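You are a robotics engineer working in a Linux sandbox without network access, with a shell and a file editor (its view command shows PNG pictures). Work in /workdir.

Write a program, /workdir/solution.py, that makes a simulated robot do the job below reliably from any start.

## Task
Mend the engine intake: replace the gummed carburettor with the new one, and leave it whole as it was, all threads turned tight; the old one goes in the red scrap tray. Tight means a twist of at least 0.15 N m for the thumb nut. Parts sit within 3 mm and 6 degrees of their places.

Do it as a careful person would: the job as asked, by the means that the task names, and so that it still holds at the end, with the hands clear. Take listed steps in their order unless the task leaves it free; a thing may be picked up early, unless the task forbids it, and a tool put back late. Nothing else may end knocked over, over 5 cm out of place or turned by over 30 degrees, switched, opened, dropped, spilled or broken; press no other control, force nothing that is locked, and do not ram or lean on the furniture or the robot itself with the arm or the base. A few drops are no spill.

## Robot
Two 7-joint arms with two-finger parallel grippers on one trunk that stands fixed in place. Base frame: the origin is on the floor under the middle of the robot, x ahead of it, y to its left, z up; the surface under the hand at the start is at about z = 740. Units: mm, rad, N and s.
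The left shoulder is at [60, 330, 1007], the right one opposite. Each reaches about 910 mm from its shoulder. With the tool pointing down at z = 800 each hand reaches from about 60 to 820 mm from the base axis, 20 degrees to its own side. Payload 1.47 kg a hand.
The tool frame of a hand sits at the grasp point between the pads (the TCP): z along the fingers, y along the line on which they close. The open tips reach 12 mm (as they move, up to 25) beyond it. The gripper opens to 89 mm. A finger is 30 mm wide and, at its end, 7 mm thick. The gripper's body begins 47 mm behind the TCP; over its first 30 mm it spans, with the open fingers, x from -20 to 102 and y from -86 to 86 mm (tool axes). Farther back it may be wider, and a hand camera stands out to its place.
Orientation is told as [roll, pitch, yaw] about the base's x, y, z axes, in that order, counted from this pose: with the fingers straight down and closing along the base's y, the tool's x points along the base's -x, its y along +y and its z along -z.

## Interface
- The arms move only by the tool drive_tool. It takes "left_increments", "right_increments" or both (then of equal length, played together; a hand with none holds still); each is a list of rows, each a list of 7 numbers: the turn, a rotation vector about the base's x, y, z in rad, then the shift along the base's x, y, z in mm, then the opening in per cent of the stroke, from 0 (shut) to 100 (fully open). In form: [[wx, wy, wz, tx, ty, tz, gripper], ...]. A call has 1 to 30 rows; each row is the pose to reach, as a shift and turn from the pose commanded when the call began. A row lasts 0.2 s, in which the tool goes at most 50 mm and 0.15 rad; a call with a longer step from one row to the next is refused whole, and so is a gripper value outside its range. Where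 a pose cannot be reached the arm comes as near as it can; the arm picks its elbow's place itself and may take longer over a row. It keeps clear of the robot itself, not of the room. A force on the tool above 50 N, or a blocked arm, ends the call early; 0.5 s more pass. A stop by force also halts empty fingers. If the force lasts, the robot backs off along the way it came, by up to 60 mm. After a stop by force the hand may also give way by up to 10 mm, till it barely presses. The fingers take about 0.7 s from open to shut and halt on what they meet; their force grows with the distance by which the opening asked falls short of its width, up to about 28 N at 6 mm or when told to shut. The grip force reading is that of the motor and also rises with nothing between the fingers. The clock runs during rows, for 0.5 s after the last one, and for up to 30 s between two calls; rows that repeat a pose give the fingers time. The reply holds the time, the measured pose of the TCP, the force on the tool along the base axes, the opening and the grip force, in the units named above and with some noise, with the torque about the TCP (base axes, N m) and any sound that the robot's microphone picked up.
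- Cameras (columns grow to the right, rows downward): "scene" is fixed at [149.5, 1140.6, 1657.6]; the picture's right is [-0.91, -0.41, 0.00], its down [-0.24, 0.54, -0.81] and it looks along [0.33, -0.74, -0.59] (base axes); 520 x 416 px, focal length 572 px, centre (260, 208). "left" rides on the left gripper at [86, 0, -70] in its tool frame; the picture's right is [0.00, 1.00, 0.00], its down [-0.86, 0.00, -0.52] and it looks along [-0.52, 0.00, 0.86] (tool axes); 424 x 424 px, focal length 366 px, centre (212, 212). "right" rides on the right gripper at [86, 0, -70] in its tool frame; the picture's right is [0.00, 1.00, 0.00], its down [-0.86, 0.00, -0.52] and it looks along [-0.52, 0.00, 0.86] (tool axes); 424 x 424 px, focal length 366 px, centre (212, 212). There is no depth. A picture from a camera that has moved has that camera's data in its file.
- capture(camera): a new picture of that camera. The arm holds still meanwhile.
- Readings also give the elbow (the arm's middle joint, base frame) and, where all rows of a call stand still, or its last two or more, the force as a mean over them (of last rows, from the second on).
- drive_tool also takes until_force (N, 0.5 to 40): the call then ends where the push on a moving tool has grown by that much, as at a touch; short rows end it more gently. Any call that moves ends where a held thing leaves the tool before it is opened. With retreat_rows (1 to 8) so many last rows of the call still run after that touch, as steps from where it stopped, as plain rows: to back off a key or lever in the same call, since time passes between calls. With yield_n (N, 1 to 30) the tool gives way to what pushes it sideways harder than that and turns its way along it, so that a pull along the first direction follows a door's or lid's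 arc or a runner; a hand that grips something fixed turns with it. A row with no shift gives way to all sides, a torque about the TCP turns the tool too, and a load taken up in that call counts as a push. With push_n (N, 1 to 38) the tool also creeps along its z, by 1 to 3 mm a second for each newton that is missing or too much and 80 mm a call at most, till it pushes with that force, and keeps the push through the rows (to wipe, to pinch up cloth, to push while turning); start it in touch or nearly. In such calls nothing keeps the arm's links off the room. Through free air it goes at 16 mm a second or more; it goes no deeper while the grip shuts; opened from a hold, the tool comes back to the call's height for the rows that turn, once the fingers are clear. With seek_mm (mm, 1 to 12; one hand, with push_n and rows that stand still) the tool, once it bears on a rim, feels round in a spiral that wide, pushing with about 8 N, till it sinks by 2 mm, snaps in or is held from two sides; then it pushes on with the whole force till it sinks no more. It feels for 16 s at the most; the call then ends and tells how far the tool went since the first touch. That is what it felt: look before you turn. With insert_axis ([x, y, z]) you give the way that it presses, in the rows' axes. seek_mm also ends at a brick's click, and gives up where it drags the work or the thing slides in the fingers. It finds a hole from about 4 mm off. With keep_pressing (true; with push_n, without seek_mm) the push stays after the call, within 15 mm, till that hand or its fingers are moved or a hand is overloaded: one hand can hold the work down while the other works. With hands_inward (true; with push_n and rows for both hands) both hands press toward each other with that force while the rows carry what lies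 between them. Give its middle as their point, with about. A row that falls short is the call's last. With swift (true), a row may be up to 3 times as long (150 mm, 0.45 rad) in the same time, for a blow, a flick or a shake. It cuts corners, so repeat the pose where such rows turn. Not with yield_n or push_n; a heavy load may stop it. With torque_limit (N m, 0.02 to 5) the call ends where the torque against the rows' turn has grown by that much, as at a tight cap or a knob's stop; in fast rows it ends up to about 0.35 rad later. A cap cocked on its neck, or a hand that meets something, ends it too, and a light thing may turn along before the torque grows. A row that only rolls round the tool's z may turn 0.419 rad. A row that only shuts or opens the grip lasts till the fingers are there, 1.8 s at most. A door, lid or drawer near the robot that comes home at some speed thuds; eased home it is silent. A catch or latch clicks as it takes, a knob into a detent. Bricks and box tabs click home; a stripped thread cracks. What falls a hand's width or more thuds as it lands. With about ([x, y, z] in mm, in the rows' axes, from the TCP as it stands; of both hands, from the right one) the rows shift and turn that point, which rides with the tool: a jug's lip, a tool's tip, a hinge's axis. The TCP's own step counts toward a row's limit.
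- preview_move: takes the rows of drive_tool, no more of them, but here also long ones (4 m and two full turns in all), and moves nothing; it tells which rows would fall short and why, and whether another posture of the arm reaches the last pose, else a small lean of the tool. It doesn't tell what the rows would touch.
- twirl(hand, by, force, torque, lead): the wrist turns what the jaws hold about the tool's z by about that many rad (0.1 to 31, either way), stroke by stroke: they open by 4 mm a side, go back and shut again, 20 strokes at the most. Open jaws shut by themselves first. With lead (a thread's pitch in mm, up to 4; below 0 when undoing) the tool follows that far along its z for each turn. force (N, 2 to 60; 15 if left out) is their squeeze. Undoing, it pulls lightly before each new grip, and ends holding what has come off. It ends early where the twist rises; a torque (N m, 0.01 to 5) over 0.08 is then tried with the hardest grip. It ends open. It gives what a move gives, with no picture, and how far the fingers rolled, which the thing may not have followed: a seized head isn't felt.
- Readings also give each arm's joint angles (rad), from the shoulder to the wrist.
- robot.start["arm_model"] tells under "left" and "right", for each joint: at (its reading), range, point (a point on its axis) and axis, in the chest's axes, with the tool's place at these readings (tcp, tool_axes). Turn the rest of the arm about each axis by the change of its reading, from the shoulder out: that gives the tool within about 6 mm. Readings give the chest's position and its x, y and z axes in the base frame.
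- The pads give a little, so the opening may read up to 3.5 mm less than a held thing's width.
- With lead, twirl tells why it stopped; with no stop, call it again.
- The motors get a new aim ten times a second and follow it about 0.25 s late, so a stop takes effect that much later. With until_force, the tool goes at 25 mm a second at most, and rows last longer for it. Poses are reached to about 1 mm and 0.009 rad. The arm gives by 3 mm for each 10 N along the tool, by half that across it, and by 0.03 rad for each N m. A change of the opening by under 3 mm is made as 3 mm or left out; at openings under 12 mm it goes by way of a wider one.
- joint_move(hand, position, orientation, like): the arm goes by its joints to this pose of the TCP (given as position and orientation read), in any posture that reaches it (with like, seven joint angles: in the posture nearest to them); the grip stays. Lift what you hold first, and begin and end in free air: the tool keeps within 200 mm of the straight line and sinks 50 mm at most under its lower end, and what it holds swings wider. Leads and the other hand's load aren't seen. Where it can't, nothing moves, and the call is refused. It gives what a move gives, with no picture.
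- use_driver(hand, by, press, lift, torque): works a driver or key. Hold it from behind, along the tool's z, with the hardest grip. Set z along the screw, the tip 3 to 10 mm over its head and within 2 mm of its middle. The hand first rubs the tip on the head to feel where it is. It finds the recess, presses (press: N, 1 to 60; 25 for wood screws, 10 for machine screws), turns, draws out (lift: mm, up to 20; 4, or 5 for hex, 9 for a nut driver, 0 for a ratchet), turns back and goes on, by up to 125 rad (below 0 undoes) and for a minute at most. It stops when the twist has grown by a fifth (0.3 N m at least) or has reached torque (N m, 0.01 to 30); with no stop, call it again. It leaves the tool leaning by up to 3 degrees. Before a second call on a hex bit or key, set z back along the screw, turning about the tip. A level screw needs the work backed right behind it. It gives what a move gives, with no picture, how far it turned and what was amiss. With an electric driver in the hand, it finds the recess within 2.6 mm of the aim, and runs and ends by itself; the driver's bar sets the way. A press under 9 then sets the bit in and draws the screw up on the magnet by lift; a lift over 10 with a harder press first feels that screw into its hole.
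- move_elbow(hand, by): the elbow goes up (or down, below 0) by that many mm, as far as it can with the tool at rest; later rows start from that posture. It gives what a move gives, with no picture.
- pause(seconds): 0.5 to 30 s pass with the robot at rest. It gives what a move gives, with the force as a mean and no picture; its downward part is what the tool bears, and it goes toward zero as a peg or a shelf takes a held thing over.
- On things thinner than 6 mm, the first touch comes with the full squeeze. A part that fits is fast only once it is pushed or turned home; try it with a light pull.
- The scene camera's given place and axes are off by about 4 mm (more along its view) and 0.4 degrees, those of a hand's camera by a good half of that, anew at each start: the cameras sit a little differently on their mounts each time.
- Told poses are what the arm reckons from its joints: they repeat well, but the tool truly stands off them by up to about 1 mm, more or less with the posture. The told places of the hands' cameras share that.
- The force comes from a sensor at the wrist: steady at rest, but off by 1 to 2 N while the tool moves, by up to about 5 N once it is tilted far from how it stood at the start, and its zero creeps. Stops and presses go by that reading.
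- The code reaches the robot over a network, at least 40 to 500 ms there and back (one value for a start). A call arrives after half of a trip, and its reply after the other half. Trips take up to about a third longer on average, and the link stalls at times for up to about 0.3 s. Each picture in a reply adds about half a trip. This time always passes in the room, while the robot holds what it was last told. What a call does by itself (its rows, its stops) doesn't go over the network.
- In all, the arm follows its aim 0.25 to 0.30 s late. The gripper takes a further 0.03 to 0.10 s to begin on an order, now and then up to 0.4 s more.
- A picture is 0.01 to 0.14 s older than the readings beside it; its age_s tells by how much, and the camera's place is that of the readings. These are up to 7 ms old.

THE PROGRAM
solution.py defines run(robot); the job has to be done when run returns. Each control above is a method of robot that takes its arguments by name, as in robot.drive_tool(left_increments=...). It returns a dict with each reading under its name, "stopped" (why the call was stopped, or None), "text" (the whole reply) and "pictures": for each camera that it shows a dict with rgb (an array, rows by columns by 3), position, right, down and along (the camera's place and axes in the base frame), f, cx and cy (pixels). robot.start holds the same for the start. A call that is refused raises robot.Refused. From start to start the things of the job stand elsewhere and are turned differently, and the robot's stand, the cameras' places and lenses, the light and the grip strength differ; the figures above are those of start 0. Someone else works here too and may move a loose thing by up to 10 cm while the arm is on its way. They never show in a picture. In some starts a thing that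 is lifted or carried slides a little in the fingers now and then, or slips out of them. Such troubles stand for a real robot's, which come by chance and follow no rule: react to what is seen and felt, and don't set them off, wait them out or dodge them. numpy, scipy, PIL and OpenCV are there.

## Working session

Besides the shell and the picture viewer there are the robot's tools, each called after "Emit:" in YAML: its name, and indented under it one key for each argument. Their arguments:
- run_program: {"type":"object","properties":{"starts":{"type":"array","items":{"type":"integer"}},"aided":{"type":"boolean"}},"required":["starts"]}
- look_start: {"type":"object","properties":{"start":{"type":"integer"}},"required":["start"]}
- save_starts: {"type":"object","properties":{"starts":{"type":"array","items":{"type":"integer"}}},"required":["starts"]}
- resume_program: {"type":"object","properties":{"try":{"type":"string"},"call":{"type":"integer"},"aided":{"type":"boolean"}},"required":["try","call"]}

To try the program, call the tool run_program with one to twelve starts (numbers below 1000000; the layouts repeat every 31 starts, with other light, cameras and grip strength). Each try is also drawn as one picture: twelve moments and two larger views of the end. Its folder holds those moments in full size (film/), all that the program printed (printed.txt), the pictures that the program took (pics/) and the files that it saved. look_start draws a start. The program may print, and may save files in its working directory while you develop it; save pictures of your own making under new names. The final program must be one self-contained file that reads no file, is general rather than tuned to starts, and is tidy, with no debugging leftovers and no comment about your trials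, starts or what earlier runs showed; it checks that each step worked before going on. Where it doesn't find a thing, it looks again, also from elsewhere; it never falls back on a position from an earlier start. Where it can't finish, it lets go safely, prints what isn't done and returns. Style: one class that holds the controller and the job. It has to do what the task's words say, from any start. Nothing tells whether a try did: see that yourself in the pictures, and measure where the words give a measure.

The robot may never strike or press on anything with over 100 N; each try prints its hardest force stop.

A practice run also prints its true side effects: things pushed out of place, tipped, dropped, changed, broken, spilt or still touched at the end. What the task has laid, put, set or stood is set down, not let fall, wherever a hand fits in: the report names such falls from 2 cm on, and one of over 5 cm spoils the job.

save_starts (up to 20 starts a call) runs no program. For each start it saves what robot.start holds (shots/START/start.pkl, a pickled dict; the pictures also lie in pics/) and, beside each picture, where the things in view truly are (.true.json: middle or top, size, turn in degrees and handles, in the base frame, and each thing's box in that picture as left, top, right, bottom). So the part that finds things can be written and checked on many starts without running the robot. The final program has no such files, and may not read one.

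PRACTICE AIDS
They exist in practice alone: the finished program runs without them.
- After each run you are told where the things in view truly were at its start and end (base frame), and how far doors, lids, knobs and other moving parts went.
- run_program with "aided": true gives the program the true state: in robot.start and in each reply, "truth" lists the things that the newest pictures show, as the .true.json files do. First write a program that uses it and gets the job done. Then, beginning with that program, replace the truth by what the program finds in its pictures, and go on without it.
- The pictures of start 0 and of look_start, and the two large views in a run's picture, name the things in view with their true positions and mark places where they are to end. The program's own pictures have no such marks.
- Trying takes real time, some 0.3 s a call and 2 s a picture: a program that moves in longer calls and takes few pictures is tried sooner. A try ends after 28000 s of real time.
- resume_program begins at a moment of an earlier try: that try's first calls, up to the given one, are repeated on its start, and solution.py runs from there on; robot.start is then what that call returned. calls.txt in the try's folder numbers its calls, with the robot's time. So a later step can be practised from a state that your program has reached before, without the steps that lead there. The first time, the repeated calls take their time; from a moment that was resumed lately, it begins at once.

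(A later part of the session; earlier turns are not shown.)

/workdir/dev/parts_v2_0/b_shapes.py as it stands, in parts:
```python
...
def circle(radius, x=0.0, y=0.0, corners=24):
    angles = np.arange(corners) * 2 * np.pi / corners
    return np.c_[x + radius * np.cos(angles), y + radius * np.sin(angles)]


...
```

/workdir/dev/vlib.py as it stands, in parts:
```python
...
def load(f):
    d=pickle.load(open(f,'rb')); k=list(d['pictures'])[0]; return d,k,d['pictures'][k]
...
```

```bash
cd /workdir; grep -v '^ *[0-9.]* #[0-9]* *\. ' runs/021_start2/log.txt | cut -c1-220 | head -230
```

```text
   0.0 #0 > find_engine
   0.0 #0  > look_at_scene
   5.3 #3   capture scene 1
   5.3 #3      TRUE heat insulator [570.0, -120.0, 809.0] -90.0 0
   5.3 #3      TRUE new carburettor [446.0, -95.0, 765.0] 172.0 0
   5.3 #3      TRUE filter base [570.0, -120.0, 874.0] -90.0 0
   5.3 #3      TRUE air cleaner cover [570.0, -120.0, 891.0] -90.0 0
   5.3 #3      TRUE thumb nut [570.0, -93.0, 919.0] -90.0 0
   5.3 #3      TRUE thumb nut [570.0, -147.0, 919.0] -90.0 0
   5.3 #3      TRUE gummed carburettor [561.0, -120.0, 841.0] -90.0 0
   5.3 #3      TRUE red scrap tray [687.0, 135.0, 744.0] -88.0 None
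   5.3 #3  < look_at_scene view
   5.3 #3   ~ find_resting (571.3 -119.9 911.9 y90.2 t0.0) 0.59 2.1s
   5.3 #3  > measure_engine (571.3 -119.9 911.9 y90.2 t0.0)
  13.0 #7   capture right 2
  13.0 #7      TRUE leaflet [824.0, -296.0, 873.0] -77.0 0
  13.0 #7      TRUE scrap tray [687.0, 135.0, 757.0] -88.0 0
  13.0 #7    ~ find_resting (570.4 -117.0 911.5 y89.8 t0.0) 0.59 0.3s
  16.4 #11   capture right 3
  22.2 #16   capture right 4
  28.0 #21   capture right 5
  28.0 #21   > touch_nut right (570.4 -117.0 911.5 y89.8 t0.0)
  37.3 #25   < touch_nut 927.34
  37.3 #25   > note_engine (569.9 -120.5 909.3 y90.0 t0.0)
  37.3 #25  < measure_engine True
  37.3 #25 > find_loose_things
  37.3 #25  > search new carburettor
  42.5 #30   capture right 6
  42.5 #30   > spot new carburettor view []
  42.5 #30    ~ cand new carburettor (445.6 -106.1 793.3 y172.4 t0.0)0.53/0 (585.4 -151.0 779.3 y119.9 t90.0)0.32/0 (543.2 -126.5 778.3 y175.5 t90.0)0.30/0 (597.1 -152.9 778.8 y153.7 t90.0)0.29/0 19.5s
  42.5 #30    > look_for new carburettor (445.6 -106.1 793.3 y172.4 t0.0)
  67.7 #34     capture right 7
  67.7 #34     > sight new carburettor view (445.6 -106.1 793.3 y172.4 t0.0) 45
  67.7 #34      ~ cand new carburettor (444.4 -104.2 789.9 y172.1 t0.0)0.57/0 (444.4 -104.6 740.5 y26.6 t180.0)0.43/0 (445.3 -106.2 742.1 y-90.0 t180.0)0.23/0 (436.5 -97.1 787.7 y152.0 t0.0)0.22/0 1.1s
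  67.7 #34     < sight True (444.4 -104.2 789.3 y172.1 t0.0) 
  67.7 #34    < look_for True
  67.7 #34   < spot True
  67.7 #34  < search True
  67.7 #34  > search scrap tray
  73.4 #39   capture right 8
  73.4 #39   > spot scrap tray view []
  73.4 #39    ~ cand scrap tray (685.1 128.3 778.3 y92.3 t0.0)0.57/0 (685.1 128.2 778.4 y92.4 t0.0)0.57/0 (636.2 -9.5 780.3 y71.6 t0.0)0.33/0 (645.7 15.3 781.2 y73.3 t0.0)0.29/0 0.5s
  73.4 #39    > look_for scrap tray (685.1 128.3 778.3 y92.3 t0.0)
  85.0 #44     capture left 9
  85.0 #44     > sight scrap tray view (685.1 128.3 778.3 y92.3 t0.0) 45
  85.0 #44      ~ cand scrap tray (694.7 135.5 770.2 y92.2 t0.0)0.86/0 (694.8 138.5 769.8 y92.2 t0.0)0.79/0 (685.4 135.6 773.4 y91.1 t0.0)0.43/0 (693.2 120.4 772.8 y93.2 t0.0)0.38/0 0.2s
  85.0 #44     < sight True (694.7 135.5 774.3 y92.2 t0.0) 
  85.0 #44    < look_for True
  85.0 #44   < spot True
  85.0 #44  < search True
  85.0 #44 > remove_nuts
  85.0 #44  > remove_nut first thumb nut
  85.0 #44   > reach_nut first thumb nut 1
  99.0 #49   > regrip right first thumb nut 1
 102.7 #53   < regrip [-0.10,0.00]
 106.1 #54   > threaded right -0.10
 108.1 #56   < threaded True
 108.1 #56   > regrip right first thumb nut 1
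 114.3 #60   < regrip [0.10,0.01]
 117.8 #61   > threaded right 0.10
 119.8 #63   < threaded True
 119.8 #63   > regrip right first thumb nut 1
 126.0 #67   < regrip [0.20,0.01]
 129.6 #68   > threaded right 0.20
 131.6 #70   < threaded True
 131.6 #70   > regrip right first thumb nut 1
 137.8 #74   < regrip [-0.10,0.01]
 141.2 #75   > threaded right -0.10
 143.2 #77   < threaded True
 143.2 #77   > regrip right first thumb nut 1
 149.7 #81   < regrip [-0.10,0.01]
 153.1 #82   > threaded right -0.10
 155.1 #84   < threaded True
 155.1 #84   > regrip right first thumb nut 1
 161.3 #88   < regrip [-0.10,0.01]
 164.8 #89   > threaded right -0.10
 166.8 #91   < threaded True
 166.8 #91   > regrip right first thumb nut 1
 173.0 #95   < regrip [0.00,0.01]
 176.4 #96   > threaded right 0.00
 177.6 #97   < threaded False
 177.6 #97   > lift right
 178.8 #98   > put_aside right
 178.8 #98    > set_down right (570.0 -330.0 757.3 y-90.0 t0.0)
 178.8 #98     > carry right (570.1 -330.1 788.5 y16.5 t179.8)
 182.1 #99     > feel_down right (570.1 -330.1 768.5 y16.5 t179.8) 3
 189.1 #101     < feel_down -0.05
 189.1 #101     > let_go right
 192.4 #105     capture right 10
 192.4 #105        TRUE thumb nut [571.0, -330.0, 749.0] -58.0 0
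 192.4 #105     > sight first thumb nut view (570.7 -329.9 757.3 y-89.7 t0.2) 25
 192.4 #105      ~ cand first thumb nut (570.7 -329.4 758.8 y-3.1 t0.0)0.66/0 (570.7 -329.4 757.2 y128.5 t40.1)0.42/0 (571.4 -330.3 742.2 y90.0 t180.0)0.37/0 (570.5 -329.5 757.3 y149.6 t40.1)0.35/0 0.3s
 192.4 #105     < sight True (570.7 -329.4 757.3 y-89.7 t0.0) 
 192.4 #105  > remove_nut second thumb nut
 192.4 #105   > reach_nut second thumb nut 1
 204.3 #109   > regrip right second thumb nut 1
 207.9 #113   < regrip [-0.10,0.01]
 211.3 #114   > threaded right -0.10
 213.3 #116   < threaded True
 213.3 #116   > regrip right second thumb nut 1
 219.6 #120   < regrip [-0.30,0.01]
 223.0 #121   > threaded right -0.30
 225.0 #123   < threaded True
 225.0 #123   > regrip right second thumb nut 1
 231.2 #127   < regrip [0.40,0.00]
 234.6 #128   > threaded right 0.40
 236.7 #130   < threaded True
 236.7 #130   > regrip right second thumb nut 1
 242.9 #134   < regrip [-0.10,0.00]
 246.3 #135   > threaded right -0.10
 248.3 #137   < threaded True
 248.3 #137   > regrip right second thumb nut 1
 254.5 #141   < regrip [0.10,0.00]
 257.9 #142   > threaded right 0.10
 260.0 #144   < threaded True
 260.0 #144   > regrip right second thumb nut 1
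 266.2 #148   < regrip [-0.10,-0.01]
 269.6 #149   > threaded right -0.10
 271.6 #151   < threaded True
 271.6 #151   > regrip right second thumb nut 1
 277.9 #155   < regrip [-0.10,0.00]
 281.3 #156   > threaded right -0.10
 282.5 #157   < threaded False
 282.5 #157   > lift right
 283.6 #158   > put_aside right
 283.6 #158    > set_down right (400.0 -250.0 757.3 y-90.0 t0.0)
 283.6 #158     > carry right (400.2 -250.0 788.2 y-89.4 t179.7)
 288.5 #160     > feel_down right (400.2 -250.0 768.2 y-89.4 t179.7) 3
 291.7 #162     < feel_down 0.45
 291.7 #162     > let_go right
 295.0 #166     capture right 11
 295.0 #166        TRUE thumb nut [401.0, -250.0, 749.0] -56.0 0
 295.0 #166     > sight second thumb nut view (400.0 -249.9 757.8 y-90.0 t0.1) 25
 295.0 #166      ~ cand second thumb nut (399.6 -249.6 758.6 y-0.0 t0.0)0.63/0 (399.6 -249.6 757.2 y133.9 t40.1)0.41/0 (399.6 -249.6 757.2 y134.3 t40.1)0.41/0 (400.4 -250.3 742.1 y-15.7 t180.0)0.35/0 0.2s
 295.0 #166     < sight True (399.6 -249.6 757.3 y-90.0 t0.0) 
 295.0 #166 > remove_cleaner
 295.0 #166  > take air cleaner
 295.0 #166   > plan air cleaner []
 295.0 #166   < plan [right,grip(0.0 0.0 -26.6 y180.0 t0.0) w60 e0.0,(490.0 90.0 783.3 y30.0 t0.0)] 0.0s
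 301.8 #171   capture right 12
 301.8 #171   > sight air cleaner view (569.9 -120.5 909.3 y90.0 t0.0) 25
 301.8 #171    ~ cand air cleaner (570.0 -120.5 909.2 y89.7 t0.0)0.75/0 (570.0 -120.5 909.2 y89.7 t0.0)0.75/0 (556.9 -117.0 909.7 y60.8 t0.0)0.28/0 (570.1 -110.5 909.1 y90.4 t0.0)0.26/0 0.2s
 301.8 #171   < sight True (570.0 -120.5 909.3 y89.7 t0.0) mounted
 301.8 #171   > grasp right air cleaner (570.0 -120.5 882.8 y0.0 t180.0)
 309.1 #175    > lift right
 312.4 #176  < take [right,(490.0 90.0 783.3 y30.0 t0.0)]
 312.4 #176  > set_down right (490.0 90.0 783.3 y30.0 t0.0)
 312.4 #176   > carry right (489.6 90.1 776.8 y119.8 t179.8)
 318.8 #178   > feel_down right (489.6 90.1 756.8 y119.8 t179.8) 3
 321.4 #180   < feel_down 3.90
 321.4 #180   > let_go right
 324.8 #184   capture right 13
 324.8 #184      TRUE filter base [490.0, 91.0, 748.0] -150.0 0
 324.8 #184      TRUE paper element [490.0, 91.0, 763.0] -150.0 0
 324.8 #184      TRUE air cleaner cover [490.0, 90.0, 765.0] -150.0 0
 324.8 #184   > sight air cleaner view (489.8 90.1 787.2 y30.1 t0.0) 25
 324.8 #184    ~ cand air cleaner (490.1 89.9 783.2 y29.5 t0.0)0.78/0 (490.1 89.9 783.2 y29.5 t0.0)0.77/0 (490.0 89.9 783.2 y29.4 t0.0)0.77/0 (486.6 103.4 783.1 y0.0 t0.0)0.26/0 0.2s
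 324.8 #184   < sight True (490.1 89.9 783.3 y29.5 t0.0) 
 332.0 #189  capture right 14
 332.0 #189  > sight filter base view (569.9 -120.5 909.3 y90.0 t0.0) 5
 332.0 #189   ~ cand filter base (573.7 -118.5 908.7 y141.6 t0.0)0.16/1 (565.4 -126.6 907.5 y171.0 t0.0)0.14/1 (567.3 -114.5 907.8 y132.4 t0.0)0.14/0 (566.8 -124.5 907.9 y-4.1 t0.0)0.13/1 0.3s
 332.0 #189  < sight False None 
 332.0 #189  > sight gummed carburettor view (569.9 -120.5 865.3 y90.0 t0.0) 5
 332.0 #189   ~ cand gummed carburettor (569.3 -120.2 865.1 y-90.0 t0.0)0.61/0 (569.4 -120.1 815.2 y180.0 t180.0)0.42/0 (569.3 -120.1 815.0 y0.0 t180.0)0.40/0 (571.5 -119.3 863.3 y-66.2 t0.0)0.26/0 0.4s
 332.0 #189  < sight True (569.3 -120.2 865.3 y-90.0 t0.0) 
 332.0 #189 > scrap_old
 332.0 #189  > review scrap tray
 332.0 #189   > look_for scrap tray (694.7 135.5 774.3 y92.2 t0.0)
 347.4 #195    capture left 15
 347.4 #195    > sight scrap tray view (694.7 135.5 774.3 y92.2 t0.0) 45
 347.4 #195     ~ cand scrap tray (693.0 126.5 769.7 y92.1 t0.0)0.81/0 (686.6 137.5 779.3 y92.2 t0.0)0.74/0 (692.1 128.9 771.7 y93.4 t0.0)0.68/0 (692.5 140.7 769.5 y92.1 t0.0)0.51/0 0.2s
 347.4 #195    < sight True (693.0 126.5 774.3 y92.1 t0.0) 
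 347.4 #195   < look_for True
 347.4 #195  > fetch gummed carburettor [24]
 347.4 #195   > take gummed carburettor [24]
 347.4 #195    > plan gummed carburettor [24]
 347.4 #195    < plan [right,grip(0.0 0.0 8.9 y-90.0 t0.0) w72 e0.0,(340.0 0.0 789.3 y30.0 t0.0)] 3.4s
 365.9 #201    capture right 16
 365.9 #201    > sight gummed carburettor view (569.9 -120.5 865.3 y-90.0 t0.0) 25
 365.9 #201     ~ cand gummed carburettor (569.5 -120.6 864.7 y-90.2 t0.0)0.63/0 (584.2 -123.0 817.5 y-53.1 t180.0)0.27/0 (593.4 -127.8 814.4 y-97.1 t180.0)0.23/0 (549.7 -99.5 838.2 y28.0 t90.0)0.23/0 0.5s
 365.9 #201    < sight True (569.5 -120.6 865.3 y-90.2 t0.0) mounted
 365.9 #201    > grasp right gummed carburettor (569.5 -120.6 874.3 y0.2 t180.0)
 372.3 #205     > lift right
 377.6 #206   < take [right,(340.0 0.0 789.3 y30.0 t0.0)]
 377.6 #206   > set_down right (340.0 0.0 789.3 y30.0 t0.0)
 377.6 #206    > carry right (339.9 0.2 818.7 y120.1 t179.8)
 383.7 #208    > feel_down right (339.9 0.2 798.7 y120.1 t179.8) 3
 387.1 #210    < feel_down 0.30
 387.1 #210    > let_go right
 390.4 #214    capture right 17
 390.4 #214       TRUE gummed carburettor [345.0, -5.0, 765.0] 30.0 0
 390.4 #214    > sight gummed carburettor view (340.1 0.4 789.6 y29.8 t0.1) 25
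 390.4 #214     ~ cand gummed carburettor (340.1 1.7 789.2 y30.0 t0.0)0.63/0 (340.1 1.7 789.2 y30.0 t0.0)0.63/0 (340.0 1.9 739.6 y26.6 t180.0)0.43/0 (333.4 -26.7 761.9 y141.8 t90.0)0.20/0 0.5s
 390.4 #214    < sight True (340.1 1.7 789.3 y30.0 t0.0) 
 390.4 #214   > take gummed carburettor [24]
 390.4 #214    > plan gummed carburettor [24]
 390.4 #214    < plan [left,grip(0.0 0.0 8.9 y90.0 t0.0) w72 e0.0,(684.0 126.2 793.3 y92.1 t0.0)] 0.2s
 401.9 #220    capture left 18
 401.9 #220    > sight gummed carburettor view (340.1 1.7 789.3 y30.0 t0.0) 25
 401.9 #220     ~ cand gummed carburettor (339.3 7.5 789.2 y29.9 t0.0)0.73/0 (344.3 9.6 789.7 y24.3 t0.0)0.26/0 (336.5 12.9 735.3 y0.0 t180.0)0.23/0 (334.6 -0.6 737.2 y-45.0 t180.0)0.20/0 0.4s
 401.9 #220    < sight True (339.3 7.5 789.3 y29.9 t0.0) 
 401.9 #220    > grasp left gummed carburettor (339.3 7.5 798.3 y0.0 t180.0)
 408.5 #224     > lift left
 410.1 #225   < take [left,(684.0 126.2 793.3 y92.1 t0.0)]
 410.1 #225  < fetch [left,(684.0 126.2 793.3 y92.1 t0.0)]
 410.1 #225  > set_down left (684.0 126.2 793.3 y92.1 t0.0)
 410.1 #225   > carry left (683.8 126.1 822.6 y-50.8 t179.7)
 415.0 #227   > feel_down left (683.8 126.1 802.6 y-50.8 t179.7) 3
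 419.5 #229   < feel_down -0.00
 419.5 #229   > let_go left
 422.9 #233   capture left 19
 422.9 #233      TRUE gummed carburettor [696.0, 126.0, 769.0] 91.0 0
 422.9 #233   > sight gummed carburettor view (684.2 125.9 793.3 y91.9 t0.2) 25
 422.9 #233    ~ cand gummed carburettor (682.6 127.0 793.3 y91.5 t0.0)0.77/0 (681.8 127.0 742.0 y0.0 t180.0)0.52/0 (660.1 105.0 772.6 y159.8 t90.0)0.29/0 (685.6 130.0 795.9 y118.2 t0.0)0.23/0 0.8s
 422.9 #233   < sight True (682.6 127.0 793.3 y91.5 t0.0) 
 422.9 #233  > review scrap tray
 422.9 #233   > look_for scrap tray (693.0 126.5 774.3 y92.1 t0.0)
 432.2 #238    capture left 20
 432.2 #238    > sight scrap tray view (693.0 126.5 774.3 y92.1 t0.0) 45
 432.2 #238     ~ cand scrap tray (694.9 138.4 769.7 y92.3 t0.0)0.76/0 (684.5 134.9 770.7 y92.2 t0.0)0.59/0 (698.3 122.4 767.0 y92.0 t0.0)0.47/0 (676.7 123.0 774.1 y2.3 t0.0)0.30/0 0.2s
 432.2 #238    < sight True (694.9 138.4 774.3 y92.3 t0.0) 
 432.2 #238   < look_for True
 432.2 #238  > review gummed carburettor
 432.2 #238   > look_for gummed carburettor (682.6 127.0 793.3 y91.5 t0.0)
 442.8 #243    capture left 21
 442.8 #243    > sight gummed carburettor view (682.6 127.0 793.3 y91.5 t0.0) 45
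 442.8 #243     ~ cand gummed carburettor (689.6 121.0 793.3 y-88.5 t0.0)0.61/0 (721.5 120.7 772.8 y-72.4 t90.0)0.33/0 (726.1 132.7 770.8 y-62.8 t90.0)0.32/0 (720.2 89.5 765.9 y-170.9 t90.0)0.27/0 1.5s
 442.8 #243    < sight True (689.6 121.0 793.3 y-88.5 t0.0) 
 442.8 #243   < look_for True
 442.8 #243 > fit_new
```

View /workdir/runs/021_start2/film.png

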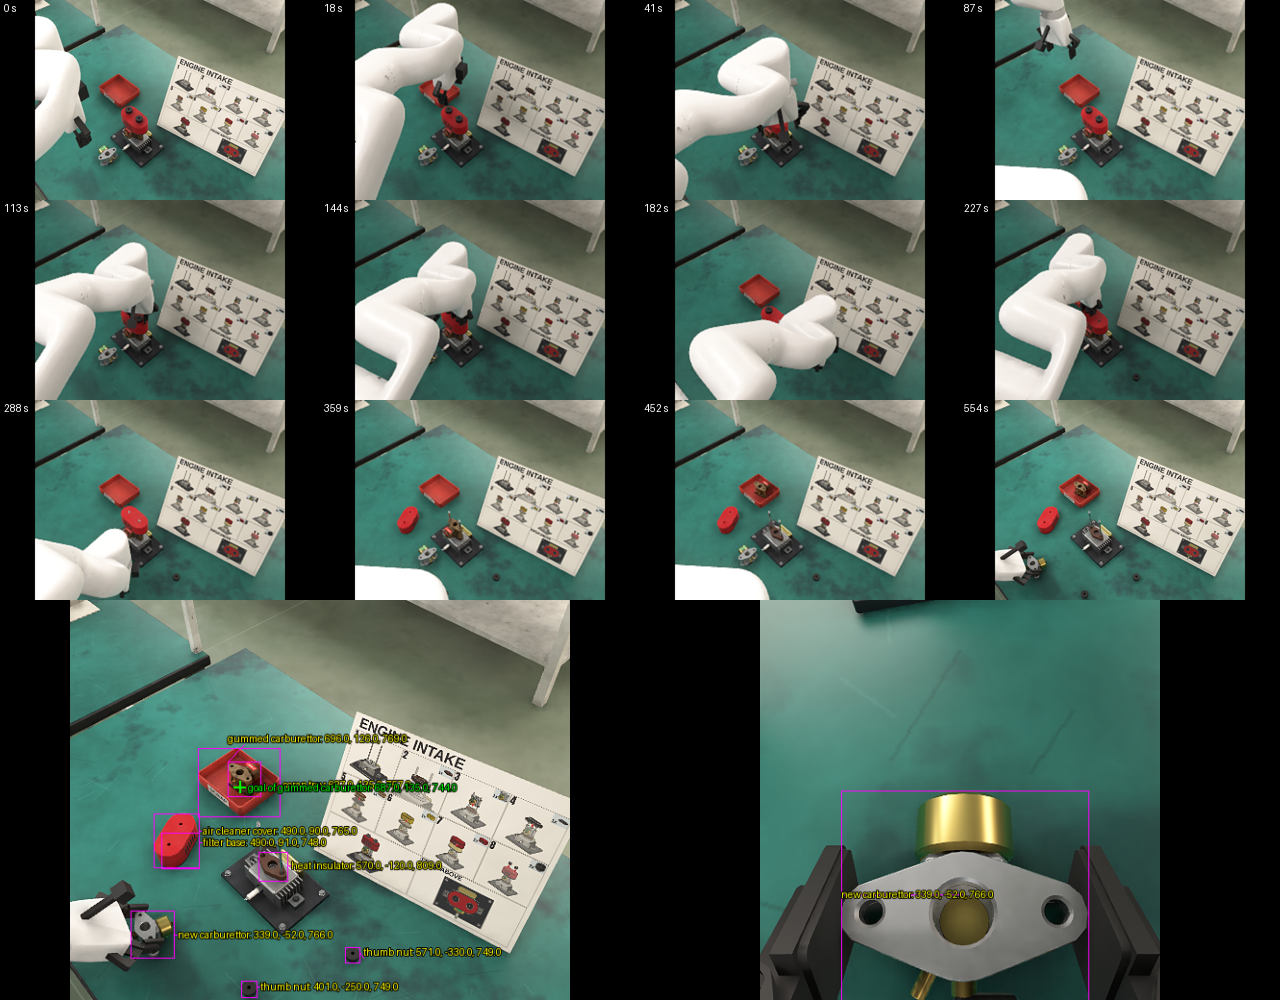

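```bash
cd /workdir; ls -la --time-style=full-iso runs/021_start*; tail -30 runs/021_start3/log.txt | cut -c1-250; ps aux --sort=-%cpu | head
```

```text
runs/021_start0:
total 1472
drwxr-xr-x  4 agent agent    4096 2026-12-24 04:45:46.662162800 +0000 .
drwxr-xr-x 49 agent agent    4096 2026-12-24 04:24:47.526219346 +0000 ..
-rw-r--r--  1 agent agent    9058 1970-01-01 00:00:00.000000000 +0000 calls.txt
drwxr-xr-x  2 agent agent    4096 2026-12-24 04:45:46.634162801 +0000 film
-rw-r--r--  1 agent agent 1326669 1970-01-01 00:00:00.000000000 +0000 film.png
-rw-r--r--  1 agent agent   71949 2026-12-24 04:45:09.786164456 +0000 log.txt
drwxr-xr-x  2 agent agent    4096 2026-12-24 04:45:04.378131091 +0000 pics
-rw-r--r--  1 agent agent      66 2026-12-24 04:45:09.786164456 +0000 printed.txt
-rw-r--r--  1 agent agent   73561 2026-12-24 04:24:47.077594497 +0000 solution.py

runs/021_start2:
total 1448
drwxr-xr-x  4 agent agent    4096 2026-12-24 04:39:25.574179914 +0000 .
drwxr-xr-x 49 agent agent    4096 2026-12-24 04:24:47.526219346 +0000 ..
-rw-r--r--  1 agent agent    6182 1970-01-01 00:00:00.000000000 +0000 calls.txt
drwxr-xr-x  2 agent agent    4096 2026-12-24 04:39:25.550179915 +0000 film
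-rw-r--r--  1 agent agent 1310852 1970-01-01 00:00:00.000000000 +0000 film.png
-rw-r--r--  1 agent agent   64245 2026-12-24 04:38:51.490181445 +0000 log.txt
drwxr-xr-x  2 agent agent    4096 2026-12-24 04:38:32.306197517 +0000 pics
-rw-r--r--  1 agent agent    1899 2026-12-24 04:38:51.490181445 +0000 printed.txt
-rw-r--r--  1 agent agent   73561 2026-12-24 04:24:45.558082363 +0000 solution.py

runs/021_start3:
total 96
drwxr-xr-x  4 agent agent  4096 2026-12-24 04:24:50.734219202 +0000 .
drwxr-xr-x 49 agent agent  4096 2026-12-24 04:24:47.526219346 +0000 ..
drwxr-xr-x  2 agent agent  4096 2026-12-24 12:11:27.656961892 +0000 .link
-rw-r--r--  1 agent agent  3821 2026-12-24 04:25:11.654218263 +0000 log.txt
drwxr-xr-x  2 agent agent  4096 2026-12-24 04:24:47.660510993 +0000 pics
-rw-r--r--  1 agent agent   205 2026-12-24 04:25:10.878218298 +0000 printed.txt
-rw-r--r--  1 agent agent 73561 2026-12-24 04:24:47.118519252 +0000 solution.py

runs/021_start4:
total 1584
drwxr-xr-x  4 agent agent    4096 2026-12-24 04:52:01.530145965 +0000 .
drwxr-xr-x 49 agent agent    4096 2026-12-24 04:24:47.526219346 +0000 ..
-rw-r--r--  1 agent agent   10865 1970-01-01 00:00:00.000000000 +0000 calls.txt
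drwxr-xr-x  2 agent agent    4096 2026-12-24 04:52:01.482145967 +0000 film
-rw-r--r--  1 agent agent 1422788 1970-01-01 00:00:00.000000000 +0000 film.png
-rw-r--r--  1 agent agent   86499 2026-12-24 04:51:19.150147868 +0000 log.txt
drwxr-xr-x  2 agent agent    4096 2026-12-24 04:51:15.143851845 +0000 pics
-rw-r--r--  1 agent agent      68 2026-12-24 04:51:19.150147868 +0000 printed.txt
-rw-r--r--  1 agent agent   73561 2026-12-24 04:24:47.531335907 +0000 solution.py
   9.6 #7    . drive r 3  [321.1, -441.6, 1273.9] [-0.042, -0.04, -0.979] F [4.2, 3.6, -3.7] T 0.18 w 84.8 q 0.052 -2.567 
   9.6 #7 > find_engine
   9.6 #7  > look_at_scene
  10.7 #8   . joint r 0  [317.1, -443.5, 1257.6] [-0.093, -0.07, -0.969] F [2.3, 2.5, 0.8] T 0.11 w 84.8 q 0.103 -2.585 ['stopped (right hand): the force on the tool passed its limit at 50 N (the readings are from after the stop); the commanded pose 
  10.7 #8   !! look_at_scene the arm was stopped on its way
  10.7 #8  !! find_engine the arm was stopped on its way
  10.7 #8 > recover
  10.7 #8  > free_hands
  10.7 #8   > let_go right
  11.5 #9    . drive r 1  [318.2, -442.7, 1257.8] [-0.079, -0.068, -0.974] F [3.4, 2.7, 1.0] T 0.15 w 84.8 q 0.098 -2.581 
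  12.7 #10    . drive r 3  [317.4, -442.3, 1325.8] [-0.08, -0.061, -0.972] F [3.6, 4.3, -3.1] T 0.17 w 84.8 q 0.105 -2.585 
  12.7 #10 > find_engine
  12.7 #10  > look_at_scene
  14.0 #11   . joint r 0  [314.0, -446.8, 1293.7] [-0.141, -0.086, -0.965] F [3.6, 3.1, 1.5] T 0.12 w 84.8 q 0.143 -2.599 ['stopped (right hand): the force on the tool passed its limit at 50 N (the readings are from after the stop); the commanded pos
  14.0 #11   !! look_at_scene the arm was stopped on its way
  14.0 #11  !! find_engine the arm was stopped on its way
  14.0 #11 > recover
  14.0 #11  > free_hands
  14.0 #11   > let_go right
  14.8 #12    . drive r 1  [315.2, -445.9, 1293.8] [-0.127, -0.084, -0.971] F [4.5, 3.0, 1.4] T 0.18 w 84.8 q 0.138 -2.595 
  16.1 #13    . drive r 3  [313.3, -447.2, 1362.9] [-0.119, -0.082, -0.977] F [0.1, 0.2, -0.5] T -0.01 w 84.8 q 0.178 -2.599 
  16.1 #13 > find_engine
  16.1 #13  > look_at_scene
  17.4 #14   . joint r 0  [311.6, -452.9, 1342.5] [-0.133, -0.08, -1.005] F [0.2, 0.3, -0.5] T 0.0 w 84.8 q 0.148 -2.588 ['stopped (right hand): the force on the tool passed its limit at 50 N (the readings are from after the stop); the commanded pose
  17.4 #14   !! look_at_scene the arm was stopped on its way
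  17.4 #14  !! find_engine the arm was stopped on its way
  17.4 #14 > recover
  17.4 #14  > free_hands
  17.4 #14   > let_go right
  18.2 #15    . drive r 1  [311.7, -453.1, 1342.5] [-0.131, -0.08, -1.004] F [0.3, 0.3, -0.5] T 0.0 w 84.8 q 0.148 -2.59 
USER       PID %CPU %MEM    VSZ   RSS TTY      STAT START   TIME COMMAND
root         1  0.2  0.3  65660 13660 ?        S<Ll Dec23   2:15 /process_api --firecracker-init --addr 0.0.0.0:2024 --max-ws-buffer-size 32768 --block-local-connections --log-vsock-port 5002 --control-vsock-port 5001 --listen-vsock-port 2024 --tcp-readiness-only --auth-required
root      5374  0.1  0.0      0     0 ?        I    12:11   0:00 [kdamond.0]
root      5276  0.0  0.0      0     0 ?        I    04:52   0:01 [kworker/0:2-virtio_vsock]
root        41  0.0  0.0      0     0 ?        S    Dec23   0:02 [kcompactd0]
root        43  0.0  0.0      0     0 ?        SN   Dec23   0:02 [khugepaged]
root        15  0.0  0.0      0     0 ?        I    Dec23   0:02 [rcu_preempt]
root      5267  0.0  0.0      0     0 ?        I    04:45   0:01 [kworker/1:2-virtio_vsock]
```

```bash
cd /workdir; cat runs/021_start3/log.txt | cut -c1-420 | head -24; cat runs/021_start3/printed.txt; ls -la runs/021_start3/pics; ls shots/3 shots/3/pics
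```

```text
   0.0 #0 > find_engine
   0.0 #0  > look_at_scene
   2.6 #1   . joint l 0  [255.2, 476.9, 1130.7] [0.084, 0.0, 1.188] F [16.0, -5.8, 3.4] T -0.14 w 88.8 q 0.033 -2.567 
   4.4 #2   . joint r 0  [329.4, -438.3, 1147.4] [-0.011, -0.02, -0.967] F [-1.1, 0.7, -0.5] T 0.0 w 88.8 q 0.028 -2.56 ['stopped (right hand): the force on the tool passed its limit at 50 N (the readings are from after the stop); the commanded pose is now the measured one']
   4.4 #2   !! look_at_scene the arm was stopped on its way
   4.4 #2  !! find_engine the arm was stopped on its way
   4.4 #2 > recover
   4.4 #2  > free_hands
   4.4 #2   > let_go right
   5.3 #3    . drive r 1  [330.7, -437.2, 1147.3] [-0.009, -0.021, -0.956] F [0.0, 0.2, 0.0] T 0.0 w 84.8 q 0.026 -2.567 
   6.5 #4    . drive r 3  [330.8, -437.5, 1217.7] [-0.009, -0.021, -0.955] F [0.1, 0.0, 0.0] T 0.0 w 84.8 q 0.016 -2.562 
   6.5 #4 > find_engine
   6.5 #4  > look_at_scene
   7.6 #5   . joint r 0  [321.1, -442.1, 1205.1] [-0.047, -0.044, -0.979] F [3.0, 1.3, -0.4] T 0.13 w 84.8 q 0.063 -2.567 ['stopped (right hand): the force on the tool passed its limit at 54 N (the readings are from after the stop); the commanded pose is now the measured one']
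   7.6 #5   !! look_at_scene the arm was stopped on its way
   7.6 #5  !! find_engine the arm was stopped on its way
   7.6 #5 > recover
   7.6 #5  > free_hands
   7.6 #5   > let_go right
   8.4 #6    . drive r 1  [321.5, -441.7, 1205.3] [-0.04, -0.044, -0.979] F [3.9, 2.0, 0.1] T 0.16 w 84.8 q 0.059 -2.569 
   9.6 #7    . drive r 3  [321.1, -441.6, 1273.9] [-0.042, -0.04, -0.979] F [4.2, 3.6, -3.7] T 0.18 w 84.8 q 0.052 -2.567 
   9.6 #7 > find_engine
   9.6 #7  > look_at_scene
  10.7 #8   . joint r 0  [317.1, -443.5, 1257.6] [-0.093, -0.07, -0.969] F [2.3, 2.5, 0.8] T 0.11 w 84.8 q 0.103 -2.585 ['stopped (right hand): the force on the tool passed its limit at 50 N (the readings are from after the stop); the commanded pose is now the measured one']
Trouble: the arm was stopped on its way.
Trouble: the arm was stopped on its way.
Trouble: the arm was stopped on its way.
Trouble: the arm was stopped on its way.
Trouble: the arm was stopped on its way.
total 852
drwxr-xr-x 2 agent agent   4096 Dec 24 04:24 .
drwxr-xr-x 4 agent agent   4096 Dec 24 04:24 ..
-rw-r--r-- 1 agent agent    194 Jan  1  1970 000_left.json
-rw-r--r-- 1 agent agent 239274 Jan  1  1970 000_left.png
-rw-r--r-- 1 agent agent    186 Jan  1  1970 000_right.json
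-rw-r--r-- 1 agent agent 238675 Jan  1  1970 000_right.png
-rw-r--r-- 1 agent agent    197 Jan  1  1970 000_scene.json
-rw-r--r-- 1 agent agent 366849 Jan  1  1970 000_scene.png
shots/3:
pics
start.pkl

shots/3/pics:
000_left.json
000_left.png
000_left.true.json
000_right.json
000_right.png
000_right.true.json
000_scene.json
000_scene.png
000_scene.true.json
```

```bash
cd /workdir; python3 - <<'EOF'
import pickle,numpy as np
for s in range(31):
    S=pickle.load(open(f'shots/{s}/start.pkl','rb'))
    print(s,'L',S['left_position'],np.round(S['left_orientation'],2),np.round(S['left_joint angles'],2),'| R',S['right_position'],np.round(S['right_orientation'],2),np.round(S['right_joint angles'],2), S['pictures']['scene']['position'])
EOF
```

```text
0 L [320.3, 225.5, 1160.6] [0. 0. 0.] [ 1.17 -0.71 -0.44  2.   -0.29  1.79 -2.38] | R [462.4, -18.8, 1107.0] [ 0.  0. -0.] [ 0.45  0.12  0.23  1.5  -0.03  1.53 -2.46] [ 149.5 1140.6 1657.6]
1 L [379.0, 97.7, 1205.8] [0. 0. 0.] [ 0.74 -0.18 -0.1   1.54 -0.02  1.78 -2.5 ] | R [331.1, -207.5, 1212.9] [0. 0. 0.] [ 1.22 -0.57 -0.46  1.76 -0.25  1.9  -2.4 ] [    3.7 -1142.2  1720.5]
2 L [383.1, 82.1, 1184.8] [0. 0. 0.] [ 0.62 -0.17  0.02  1.59  0.    1.72 -2.49] | R [343.2, -188.7, 1136.3] [-0.  0.  0.] [ 1.2  -0.61 -0.48  2.02 -0.27  1.67 -2.37] [ 231.3 -601.1 1677.5]
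3 L [349.3, 303.3, 1158.4] [0. 0. 0.] [ 0.71 -0.64 -0.37  2.   -0.22  1.74 -2.77] | R [461.7, -29.5, 1120.7] [0. 0. 0.] [ 0.42  0.11  0.24  1.48 -0.02  1.56 -2.48] [1043.   967.4 1475.2]
4 L [366.9, 136.9, 1125.8] [0. 0. 0.] [ 1.22 -0.44 -0.49  1.95 -0.2   1.58 -2.38] | R [358.8, -156.7, 1142.8] [0. 0. 0.] [ 1.21 -0.49 -0.48  1.93 -0.22  1.65 -2.38] [  130.1 -1094.7  1765. ]
5 L [361.4, 150.3, 1116.2] [0. 0. 0.] [ 0.88 -0.43 -0.26  2.02 -0.11  1.55 -2.49] | R [344.2, -186.1, 1203.1] [0. 0. 0.] [ 1.16 -0.49 -0.44  1.76 -0.21  1.83 -2.43] [ 206.1  559.3 1629.5]
6 L [372.7, 119.1, 1174.3] [-0.  0.  0.] [ 0.93 -0.29 -0.26  1.73 -0.07  1.7  -2.48] | R [434.4, -256.2, 1160.9] [0. 0. 0.] [ 1.66 -0.67 -0.91  1.73 -0.53  1.83 -2.42] [ 229.8 -816.1 1985.3]
7 L [384.4, 73.7, 1105.8] [0. 0. 0.] [ 0.73 -0.21 -0.05  1.87 -0.01  1.49 -2.46] | R [352.9, -169.4, 1148.5] [0. 0. 0.] [ 1.21 -0.52 -0.48  1.94 -0.24  1.68 -2.38] [ 258.5 -510.5 1692.3]
8 L [370.3, 277.8, 1128.1] [0. 0. 0.] [ 1.31 -0.79 -0.67  2.03 -0.47  1.76 -2.43] | R [460.1, -52.2, 1119.9] [ 0.  0. -0.] [ 0.42  0.05  0.19  1.54 -0.01  1.55 -2.52] [ 302.8 -970.7 1892.1]
9 L [346.7, 181.8, 1113.5] [0. 0. 0.] [ 1.18 -0.6  -0.48  2.09 -0.26  1.6  -2.37] | R [379.8, -95.8, 1176.9] [0. 0. 0.] [ 0.75 -0.21 -0.1   1.66 -0.02  1.7  -2.49] [ 196.5 -765.9 1599.1]
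10 L [381.8, 86.6, 1113.8] [0. 0. 0.] [ 0.98 -0.25 -0.28  1.87 -0.07  1.51 -2.43] | R [342.3, -190.0, 1156.8] [0. 0. 0.] [ 1.18 -0.58 -0.45  1.95 -0.25  1.72 -2.39] [ 198.  -829.3 1664.3]
11 L [379.0, 100.4, 1121.7] [ 0. -0.  0.] [ 0.91 -0.28 -0.24  1.88 -0.07  1.53 -2.46] | R [309.5, -239.6, 1147.5] [0. 0. 0.] [ 1.09 -0.77 -0.4   2.08 -0.28  1.78 -2.41] [ 155.3 -755.3 1560.9]
12 L [369.1, 131.2, 1190.8] [0. 0. 0.] [ 0.92 -0.3  -0.27  1.69 -0.08  1.74 -2.49] | R [353.6, -168.5, 1103.7] [-0.  0.  0.] [ 0.98 -0.51 -0.35  2.09 -0.17  1.54 -2.46] [ 186.  -565.5 1631.6]
13 L [377.4, 104.4, 1187.2] [0. 0. 0.] [ 0.81 -0.22 -0.16  1.64 -0.04  1.73 -2.49] | R [332.5, -206.0, 1127.9] [-0.  0.  0.] [ 1.19 -0.68 -0.47  2.08 -0.29  1.68 -2.36] [ 112.6 -841.5 1542. ]
14 L [373.5, 119.5, 1178.5] [ 0. -0.  0.] [ 0.9  -0.28 -0.24  1.71 -0.07  1.7  -2.48] | R [340.4, -193.5, 1212.9] [0. 0. 0.] [ 1.22 -0.52 -0.47  1.73 -0.24  1.87 -2.4 ] [  11.4  965.8 1625. ]
15 L [334.5, 203.4, 1142.0] [0. 0. 0.] [ 1.16 -0.65 -0.45  2.03 -0.27  1.71 -2.38] | R [379.8, -95.5, 1118.4] [0. 0. 0.] [ 0.82 -0.26 -0.16  1.88 -0.04  1.52 -2.47] [ -16.8 1004.8 1605.6]
16 L [365.3, 142.2, 1103.7] [ 0. -0.  0.] [ 1.1  -0.45 -0.42  2.04 -0.18  1.52 -2.41] | R [336.0, -200.7, 1184.2] [0. 0. 0.] [ 1.21 -0.59 -0.46  1.86 -0.26  1.81 -2.38] [  243.2 -1084.8  1830.1]
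17 L [355.7, 164.4, 1159.8] [0. 0. 0.] [ 0.94 -0.44 -0.3   1.89 -0.13  1.68 -2.49] | R [372.2, -121.6, 1149.6] [0. 0. 0.] [ 0.97 -0.33 -0.3   1.83 -0.09  1.62 -2.46] [ 463.1 -788.5 1564.1]
18 L [340.9, 191.8, 1188.2] [ 0.  0. -0.] [ 1.05 -0.52 -0.38  1.83 -0.19  1.79 -2.46] | R [363.1, -146.5, 1173.2] [0. 0. 0.] [ 1.06 -0.39 -0.37  1.79 -0.14  1.71 -2.45] [ 325.1  522.9 1669.8]
19 L [353.6, 297.7, 1187.6] [ 0.  0. -0.] [ 1.46 -0.85 -0.64  1.83 -0.51  1.99 -2.37] | R [384.1, -76.2, 1150.3] [0. 0. 0.] [ 0.64 -0.19  0.02  1.71  0.    1.62 -2.48] [ 124.8 -797.3 1769.6]
20 L [294.4, 258.4, 1183.0] [0. 0. 0.] [ 1.32 -0.86 -0.46  1.96 -0.37  1.95 -2.28] | R [317.8, -40.9, 1155.9] [0. 0. 0.] [ 0.78 -0.26  0.05  1.77  0.01  1.63 -2.31] [ 110.5 -486.5 1594.9]
21 L [288.6, 265.1, 1183.4] [0. 0. 0.] [ 1.31 -0.87 -0.45  1.97 -0.37  1.97 -2.28] | R [386.0, -62.0, 1190.2] [0. 0. 0.] [ 0.63 -0.11  0.06  1.51  0.    1.74 -2.46] [ 231.4  573.6 1719.1]
22 L [434.9, 469.4, 1168.6] [0. 0. 0.] [-1.03 -0.26  0.55  1.68  0.13  1.68  2.66] | R [390.4, 33.1, 1104.6] [-0. -0.  0.] [ 0.74  0.05  0.1   1.58 -0.01  1.5  -2.3 ] [ 210.4  198.  1908.7]
23 L [371.3, 125.0, 1159.9] [0. 0. 0.] [ 1.   -0.33 -0.32  1.8  -0.1   1.66 -2.46] | R [335.8, -201.5, 1202.8] [0. 0. 0.] [ 1.17 -0.55 -0.44  1.79 -0.23  1.85 -2.42] [ -33.6 -938.1 1702.8]
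24 L [350.0, 175.8, 1205.1] [ 0.  0. -0.] [ 1.31 -0.48 -0.52  1.72 -0.24  1.85 -2.37] | R [362.3, -149.2, 1105.7] [ 0.  0. -0.] [ 1.01 -0.45 -0.35  2.05 -0.15  1.52 -2.44] [ 446.3 -731.8 1639.7]
25 L [412.6, 349.4, 1128.8] [ 0.  0. -0.] [-1.19 -0.64  0.75  1.94  0.42  1.69  2.64] | R [383.5, -77.6, 1164.3] [0. 0. 0.] [ 0.63 -0.18  0.03  1.66  0.    1.66 -2.48] [ 163.3 -623.1 1474.4]
26 L [340.1, 194.8, 1192.6] [ 0. -0. -0.] [ 0.96 -0.5  -0.32  1.82 -0.16  1.8  -2.5 ] | R [386.2, -65.2, 1193.0] [0. 0. 0.] [ 0.61 -0.11  0.07  1.51  0.01  1.74 -2.47] [ 252.3  740.8 1552.6]
27 L [367.5, 135.5, 1141.2] [0. 0. 0.] [ 1.01 -0.38 -0.34  1.89 -0.12  1.61 -2.45] | R [358.3, -157.7, 1175.3] [0. 0. 0.] [ 1.16 -0.44 -0.44  1.81 -0.18  1.73 -2.42] [ 260.8 -780.9 1465.5]
28 L [362.9, 147.1, 1132.6] [ 0.  0. -0.] [ 0.84 -0.41 -0.22  1.95 -0.09  1.59 -2.51] | R [369.8, -129.0, 1175.9] [0. 0. 0.] [ 1.05 -0.33 -0.36  1.74 -0.12  1.71 -2.45] [  73.9  790.1 1802.7]
29 L [384.1, 77.2, 1201.7] [0. 0. 0.] [ 0.6  -0.13  0.06  1.5   0.01  1.77 -2.48] | R [357.8, -159.2, 1177.1] [0. 0. 0.] [ 1.16 -0.44 -0.44  1.8  -0.18  1.74 -2.42] [  -74.2 -1065.7  1604. ]
30 L [374.9, 113.3, 1106.6] [0. 0. 0.] [ 1.   -0.34 -0.32  1.96 -0.1   1.5  -2.44] | R [363.6, -144.1, 1157.3] [0. 0. 0.] [ 1.06 -0.4  -0.38  1.85 -0.14  1.66 -2.44] [   9.4 -902.6 1764.9]
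```

```bash
cd /workdir; python3 - <<'EOF'
import cv2,numpy as np
ims=[cv2.imread(f'runs/021_start3/pics/000_{n}.png') for n in ('scene','left','right')]
ims[0]=cv2.resize(ims[0],None,fx=2,fy=2,interpolation=cv2.INTER_CUBIC)
r=np.vstack(ims[1:])[:832]
cv2.imwrite('view/a.png',np.hstack([ims[0],r]))
EOF
cat shots/3/pics/000_scene.true.json | head -c 1500; cat runs/021_start3/pics/000_scene.json
```

```text
{"time_s": 0.0, "things": [{"name": "heat insulator", "centre": [680.0, 270.0, 809.0], "size": [72.0, 36.0, 14.0], "yaw": 90.0, "tilt": 0, "foot_top_z": [802.0, 816.0], "box": [218, 251, 238, 263]}, {"name": "new carburettor", "centre": [872.0, 111.0, 765.0], "size": [72.0, 68.0, 50.0], "yaw": 167.0, "tilt": 0, "foot_top_z": [740.0, 790.0], "box": [93, 241, 131, 274]}, {"name": "filter base", "centre": [680.0, 270.0, 874.0], "size": [113.0, 59.0, 17.0], "yaw": 90.0, "tilt": 0, "foot_top_z": [866.0, 883.0], "box": [204, 221, 248, 245]}, {"name": "air cleaner cover", "centre": [680.0, 270.0, 891.0], "size": [113.0, 59.0, 38.0], "yaw": 90.0, "tilt": 0, "foot_top_z": [871.0, 910.0], "box": [203, 196, 248, 243]}, {"name": "thumb nut", "centre": [680.0, 243.0, 919.0], "size": [25.0, 25.0, 18.0], "yaw": 90.0, "tilt": 0, "foot_top_z": [910.0, 928.0], "box": [211, 193, 224, 205]}, {"name": "thumb nut", "centre": [680.0, 297.0, 919.0], "size": [25.0, 25.0, 18.0], "yaw": 90.0, "tilt": 0, "foot_top_z": [910.0, 928.0], "box": [224, 206, 238, 219]}, {"name": "gummed carburettor", "centre": [689.0, 270.0, 841.0], "size": [72.0, 68.0, 50.0], "yaw": 90.0, "tilt": 0, "foot_top_z": [816.0, 866.0], "box": [203, 231, 238, 258]}, {"name": "red scrap tray", "top": [607.0, -106.0, 744.0], "size": [138.0, 108.0], "yaw": 99.0}, {"name": "scrap tray", "centre": [607.0, -106.0, 757.0], "size": [150.0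, 120.0, 35.0], "yaw": 99.0, "tilt": 0, "foot_top_z": [740.0, 775.0], "box": [148, 157, 215, 203]}, {"nam{"position": [1043.0, 967.4, 1475.2], "right": [-0.8375, 0.5464, 0.0], "down": [0.3173, 0.4863, -0.8142], "along": [-0.4449, -0.6819, -0.5806], "f": 501.0, "cx": 260.0, "cy": 208.0, "age_s": 0.082}
```

View /workdir/view/a.png

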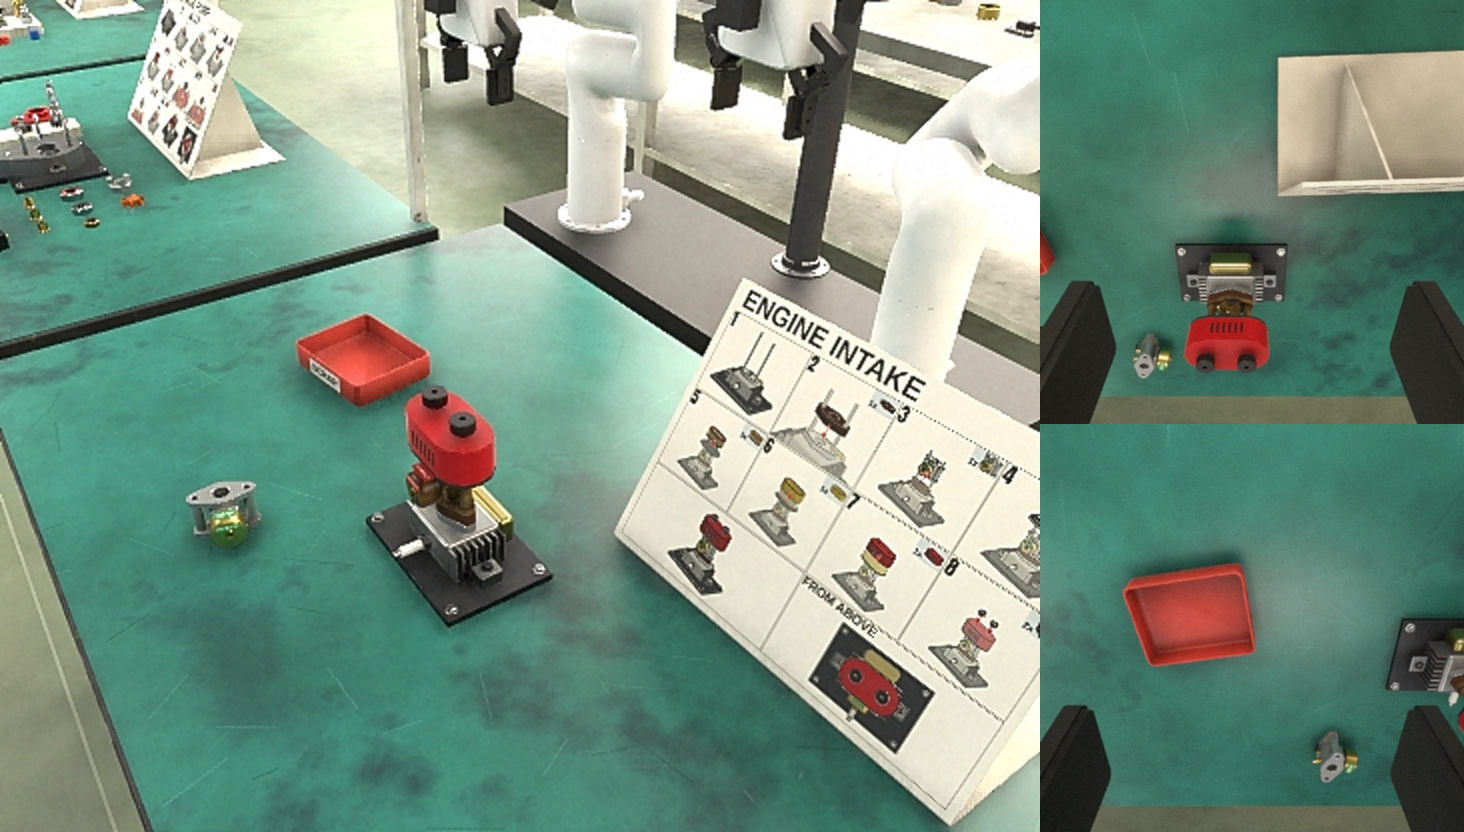

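```bash
cd /workdir; python3 - <<'EOF'
import cv2,numpy as np,json
def cam(s):
    return json.load(open(f'shots/{s}/pics/000_scene.json'))
def proj(c,P):
    d=np.array(P,float)-c['position']; z=d@c['along']
    return (int(c['cx']+c['f']*(d@c['right'])/z),int(c['cy']+c['f']*(d@c['down'])/z)) if z>50 else None
def back(c,u,v,z=740):
    r=np.array(c['along'])+np.array(c['right'])*(u-c['cx'])/c['f']+np.array(c['down'])*(v-c['cy'])/c['f']
    return np.array(c['position'])+r*(z-c['position'][2])/r[2]
c=cam(3)
for uv in [(210,111),(219,119),(250,113),(0,178),(298,110),(400,132)]: print(uv,back(c,*uv).round())
for k in range(2):
    ims=[]
    for s in range(16*k,min(16*k+16,31)):
        im=cv2.imread(f'shots/{s}/pics/000_scene.png'); c=cam(s)
        for y in (-600,-300,0,300,600):
            for x in (250,550,850):
                p=proj(c,(x,y,740))
                if p: cv2.circle(im,p,3,(0,255,255) if abs(y)<600 else (255,0,255),-1)
        cv2.putText(im,str(s),(5,25),0,0.9,(0,0,255),2); ims.append(cv2.resize(im,None,fx=0.9,fy=0.9,interpolation=cv2.INTER_AREA))
    while len(ims)<16: ims.append(ims[0]*0)
    cv2.imwrite(f'view/s{k}.png',np.vstack([np.hstack(ims[i:i+4]) for i in range(0,16,4)]))
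EOF
```

```text
(210, 111) [ 308. -476.  740.]
(219, 119) [ 313. -404.  740.]
(250, 113) [ 201. -387.  740.]
(0, 178) [1003. -407.  740.]
(298, 110) [  48. -316.  740.]
(400, 132) [-126.   -2.  740.]
```

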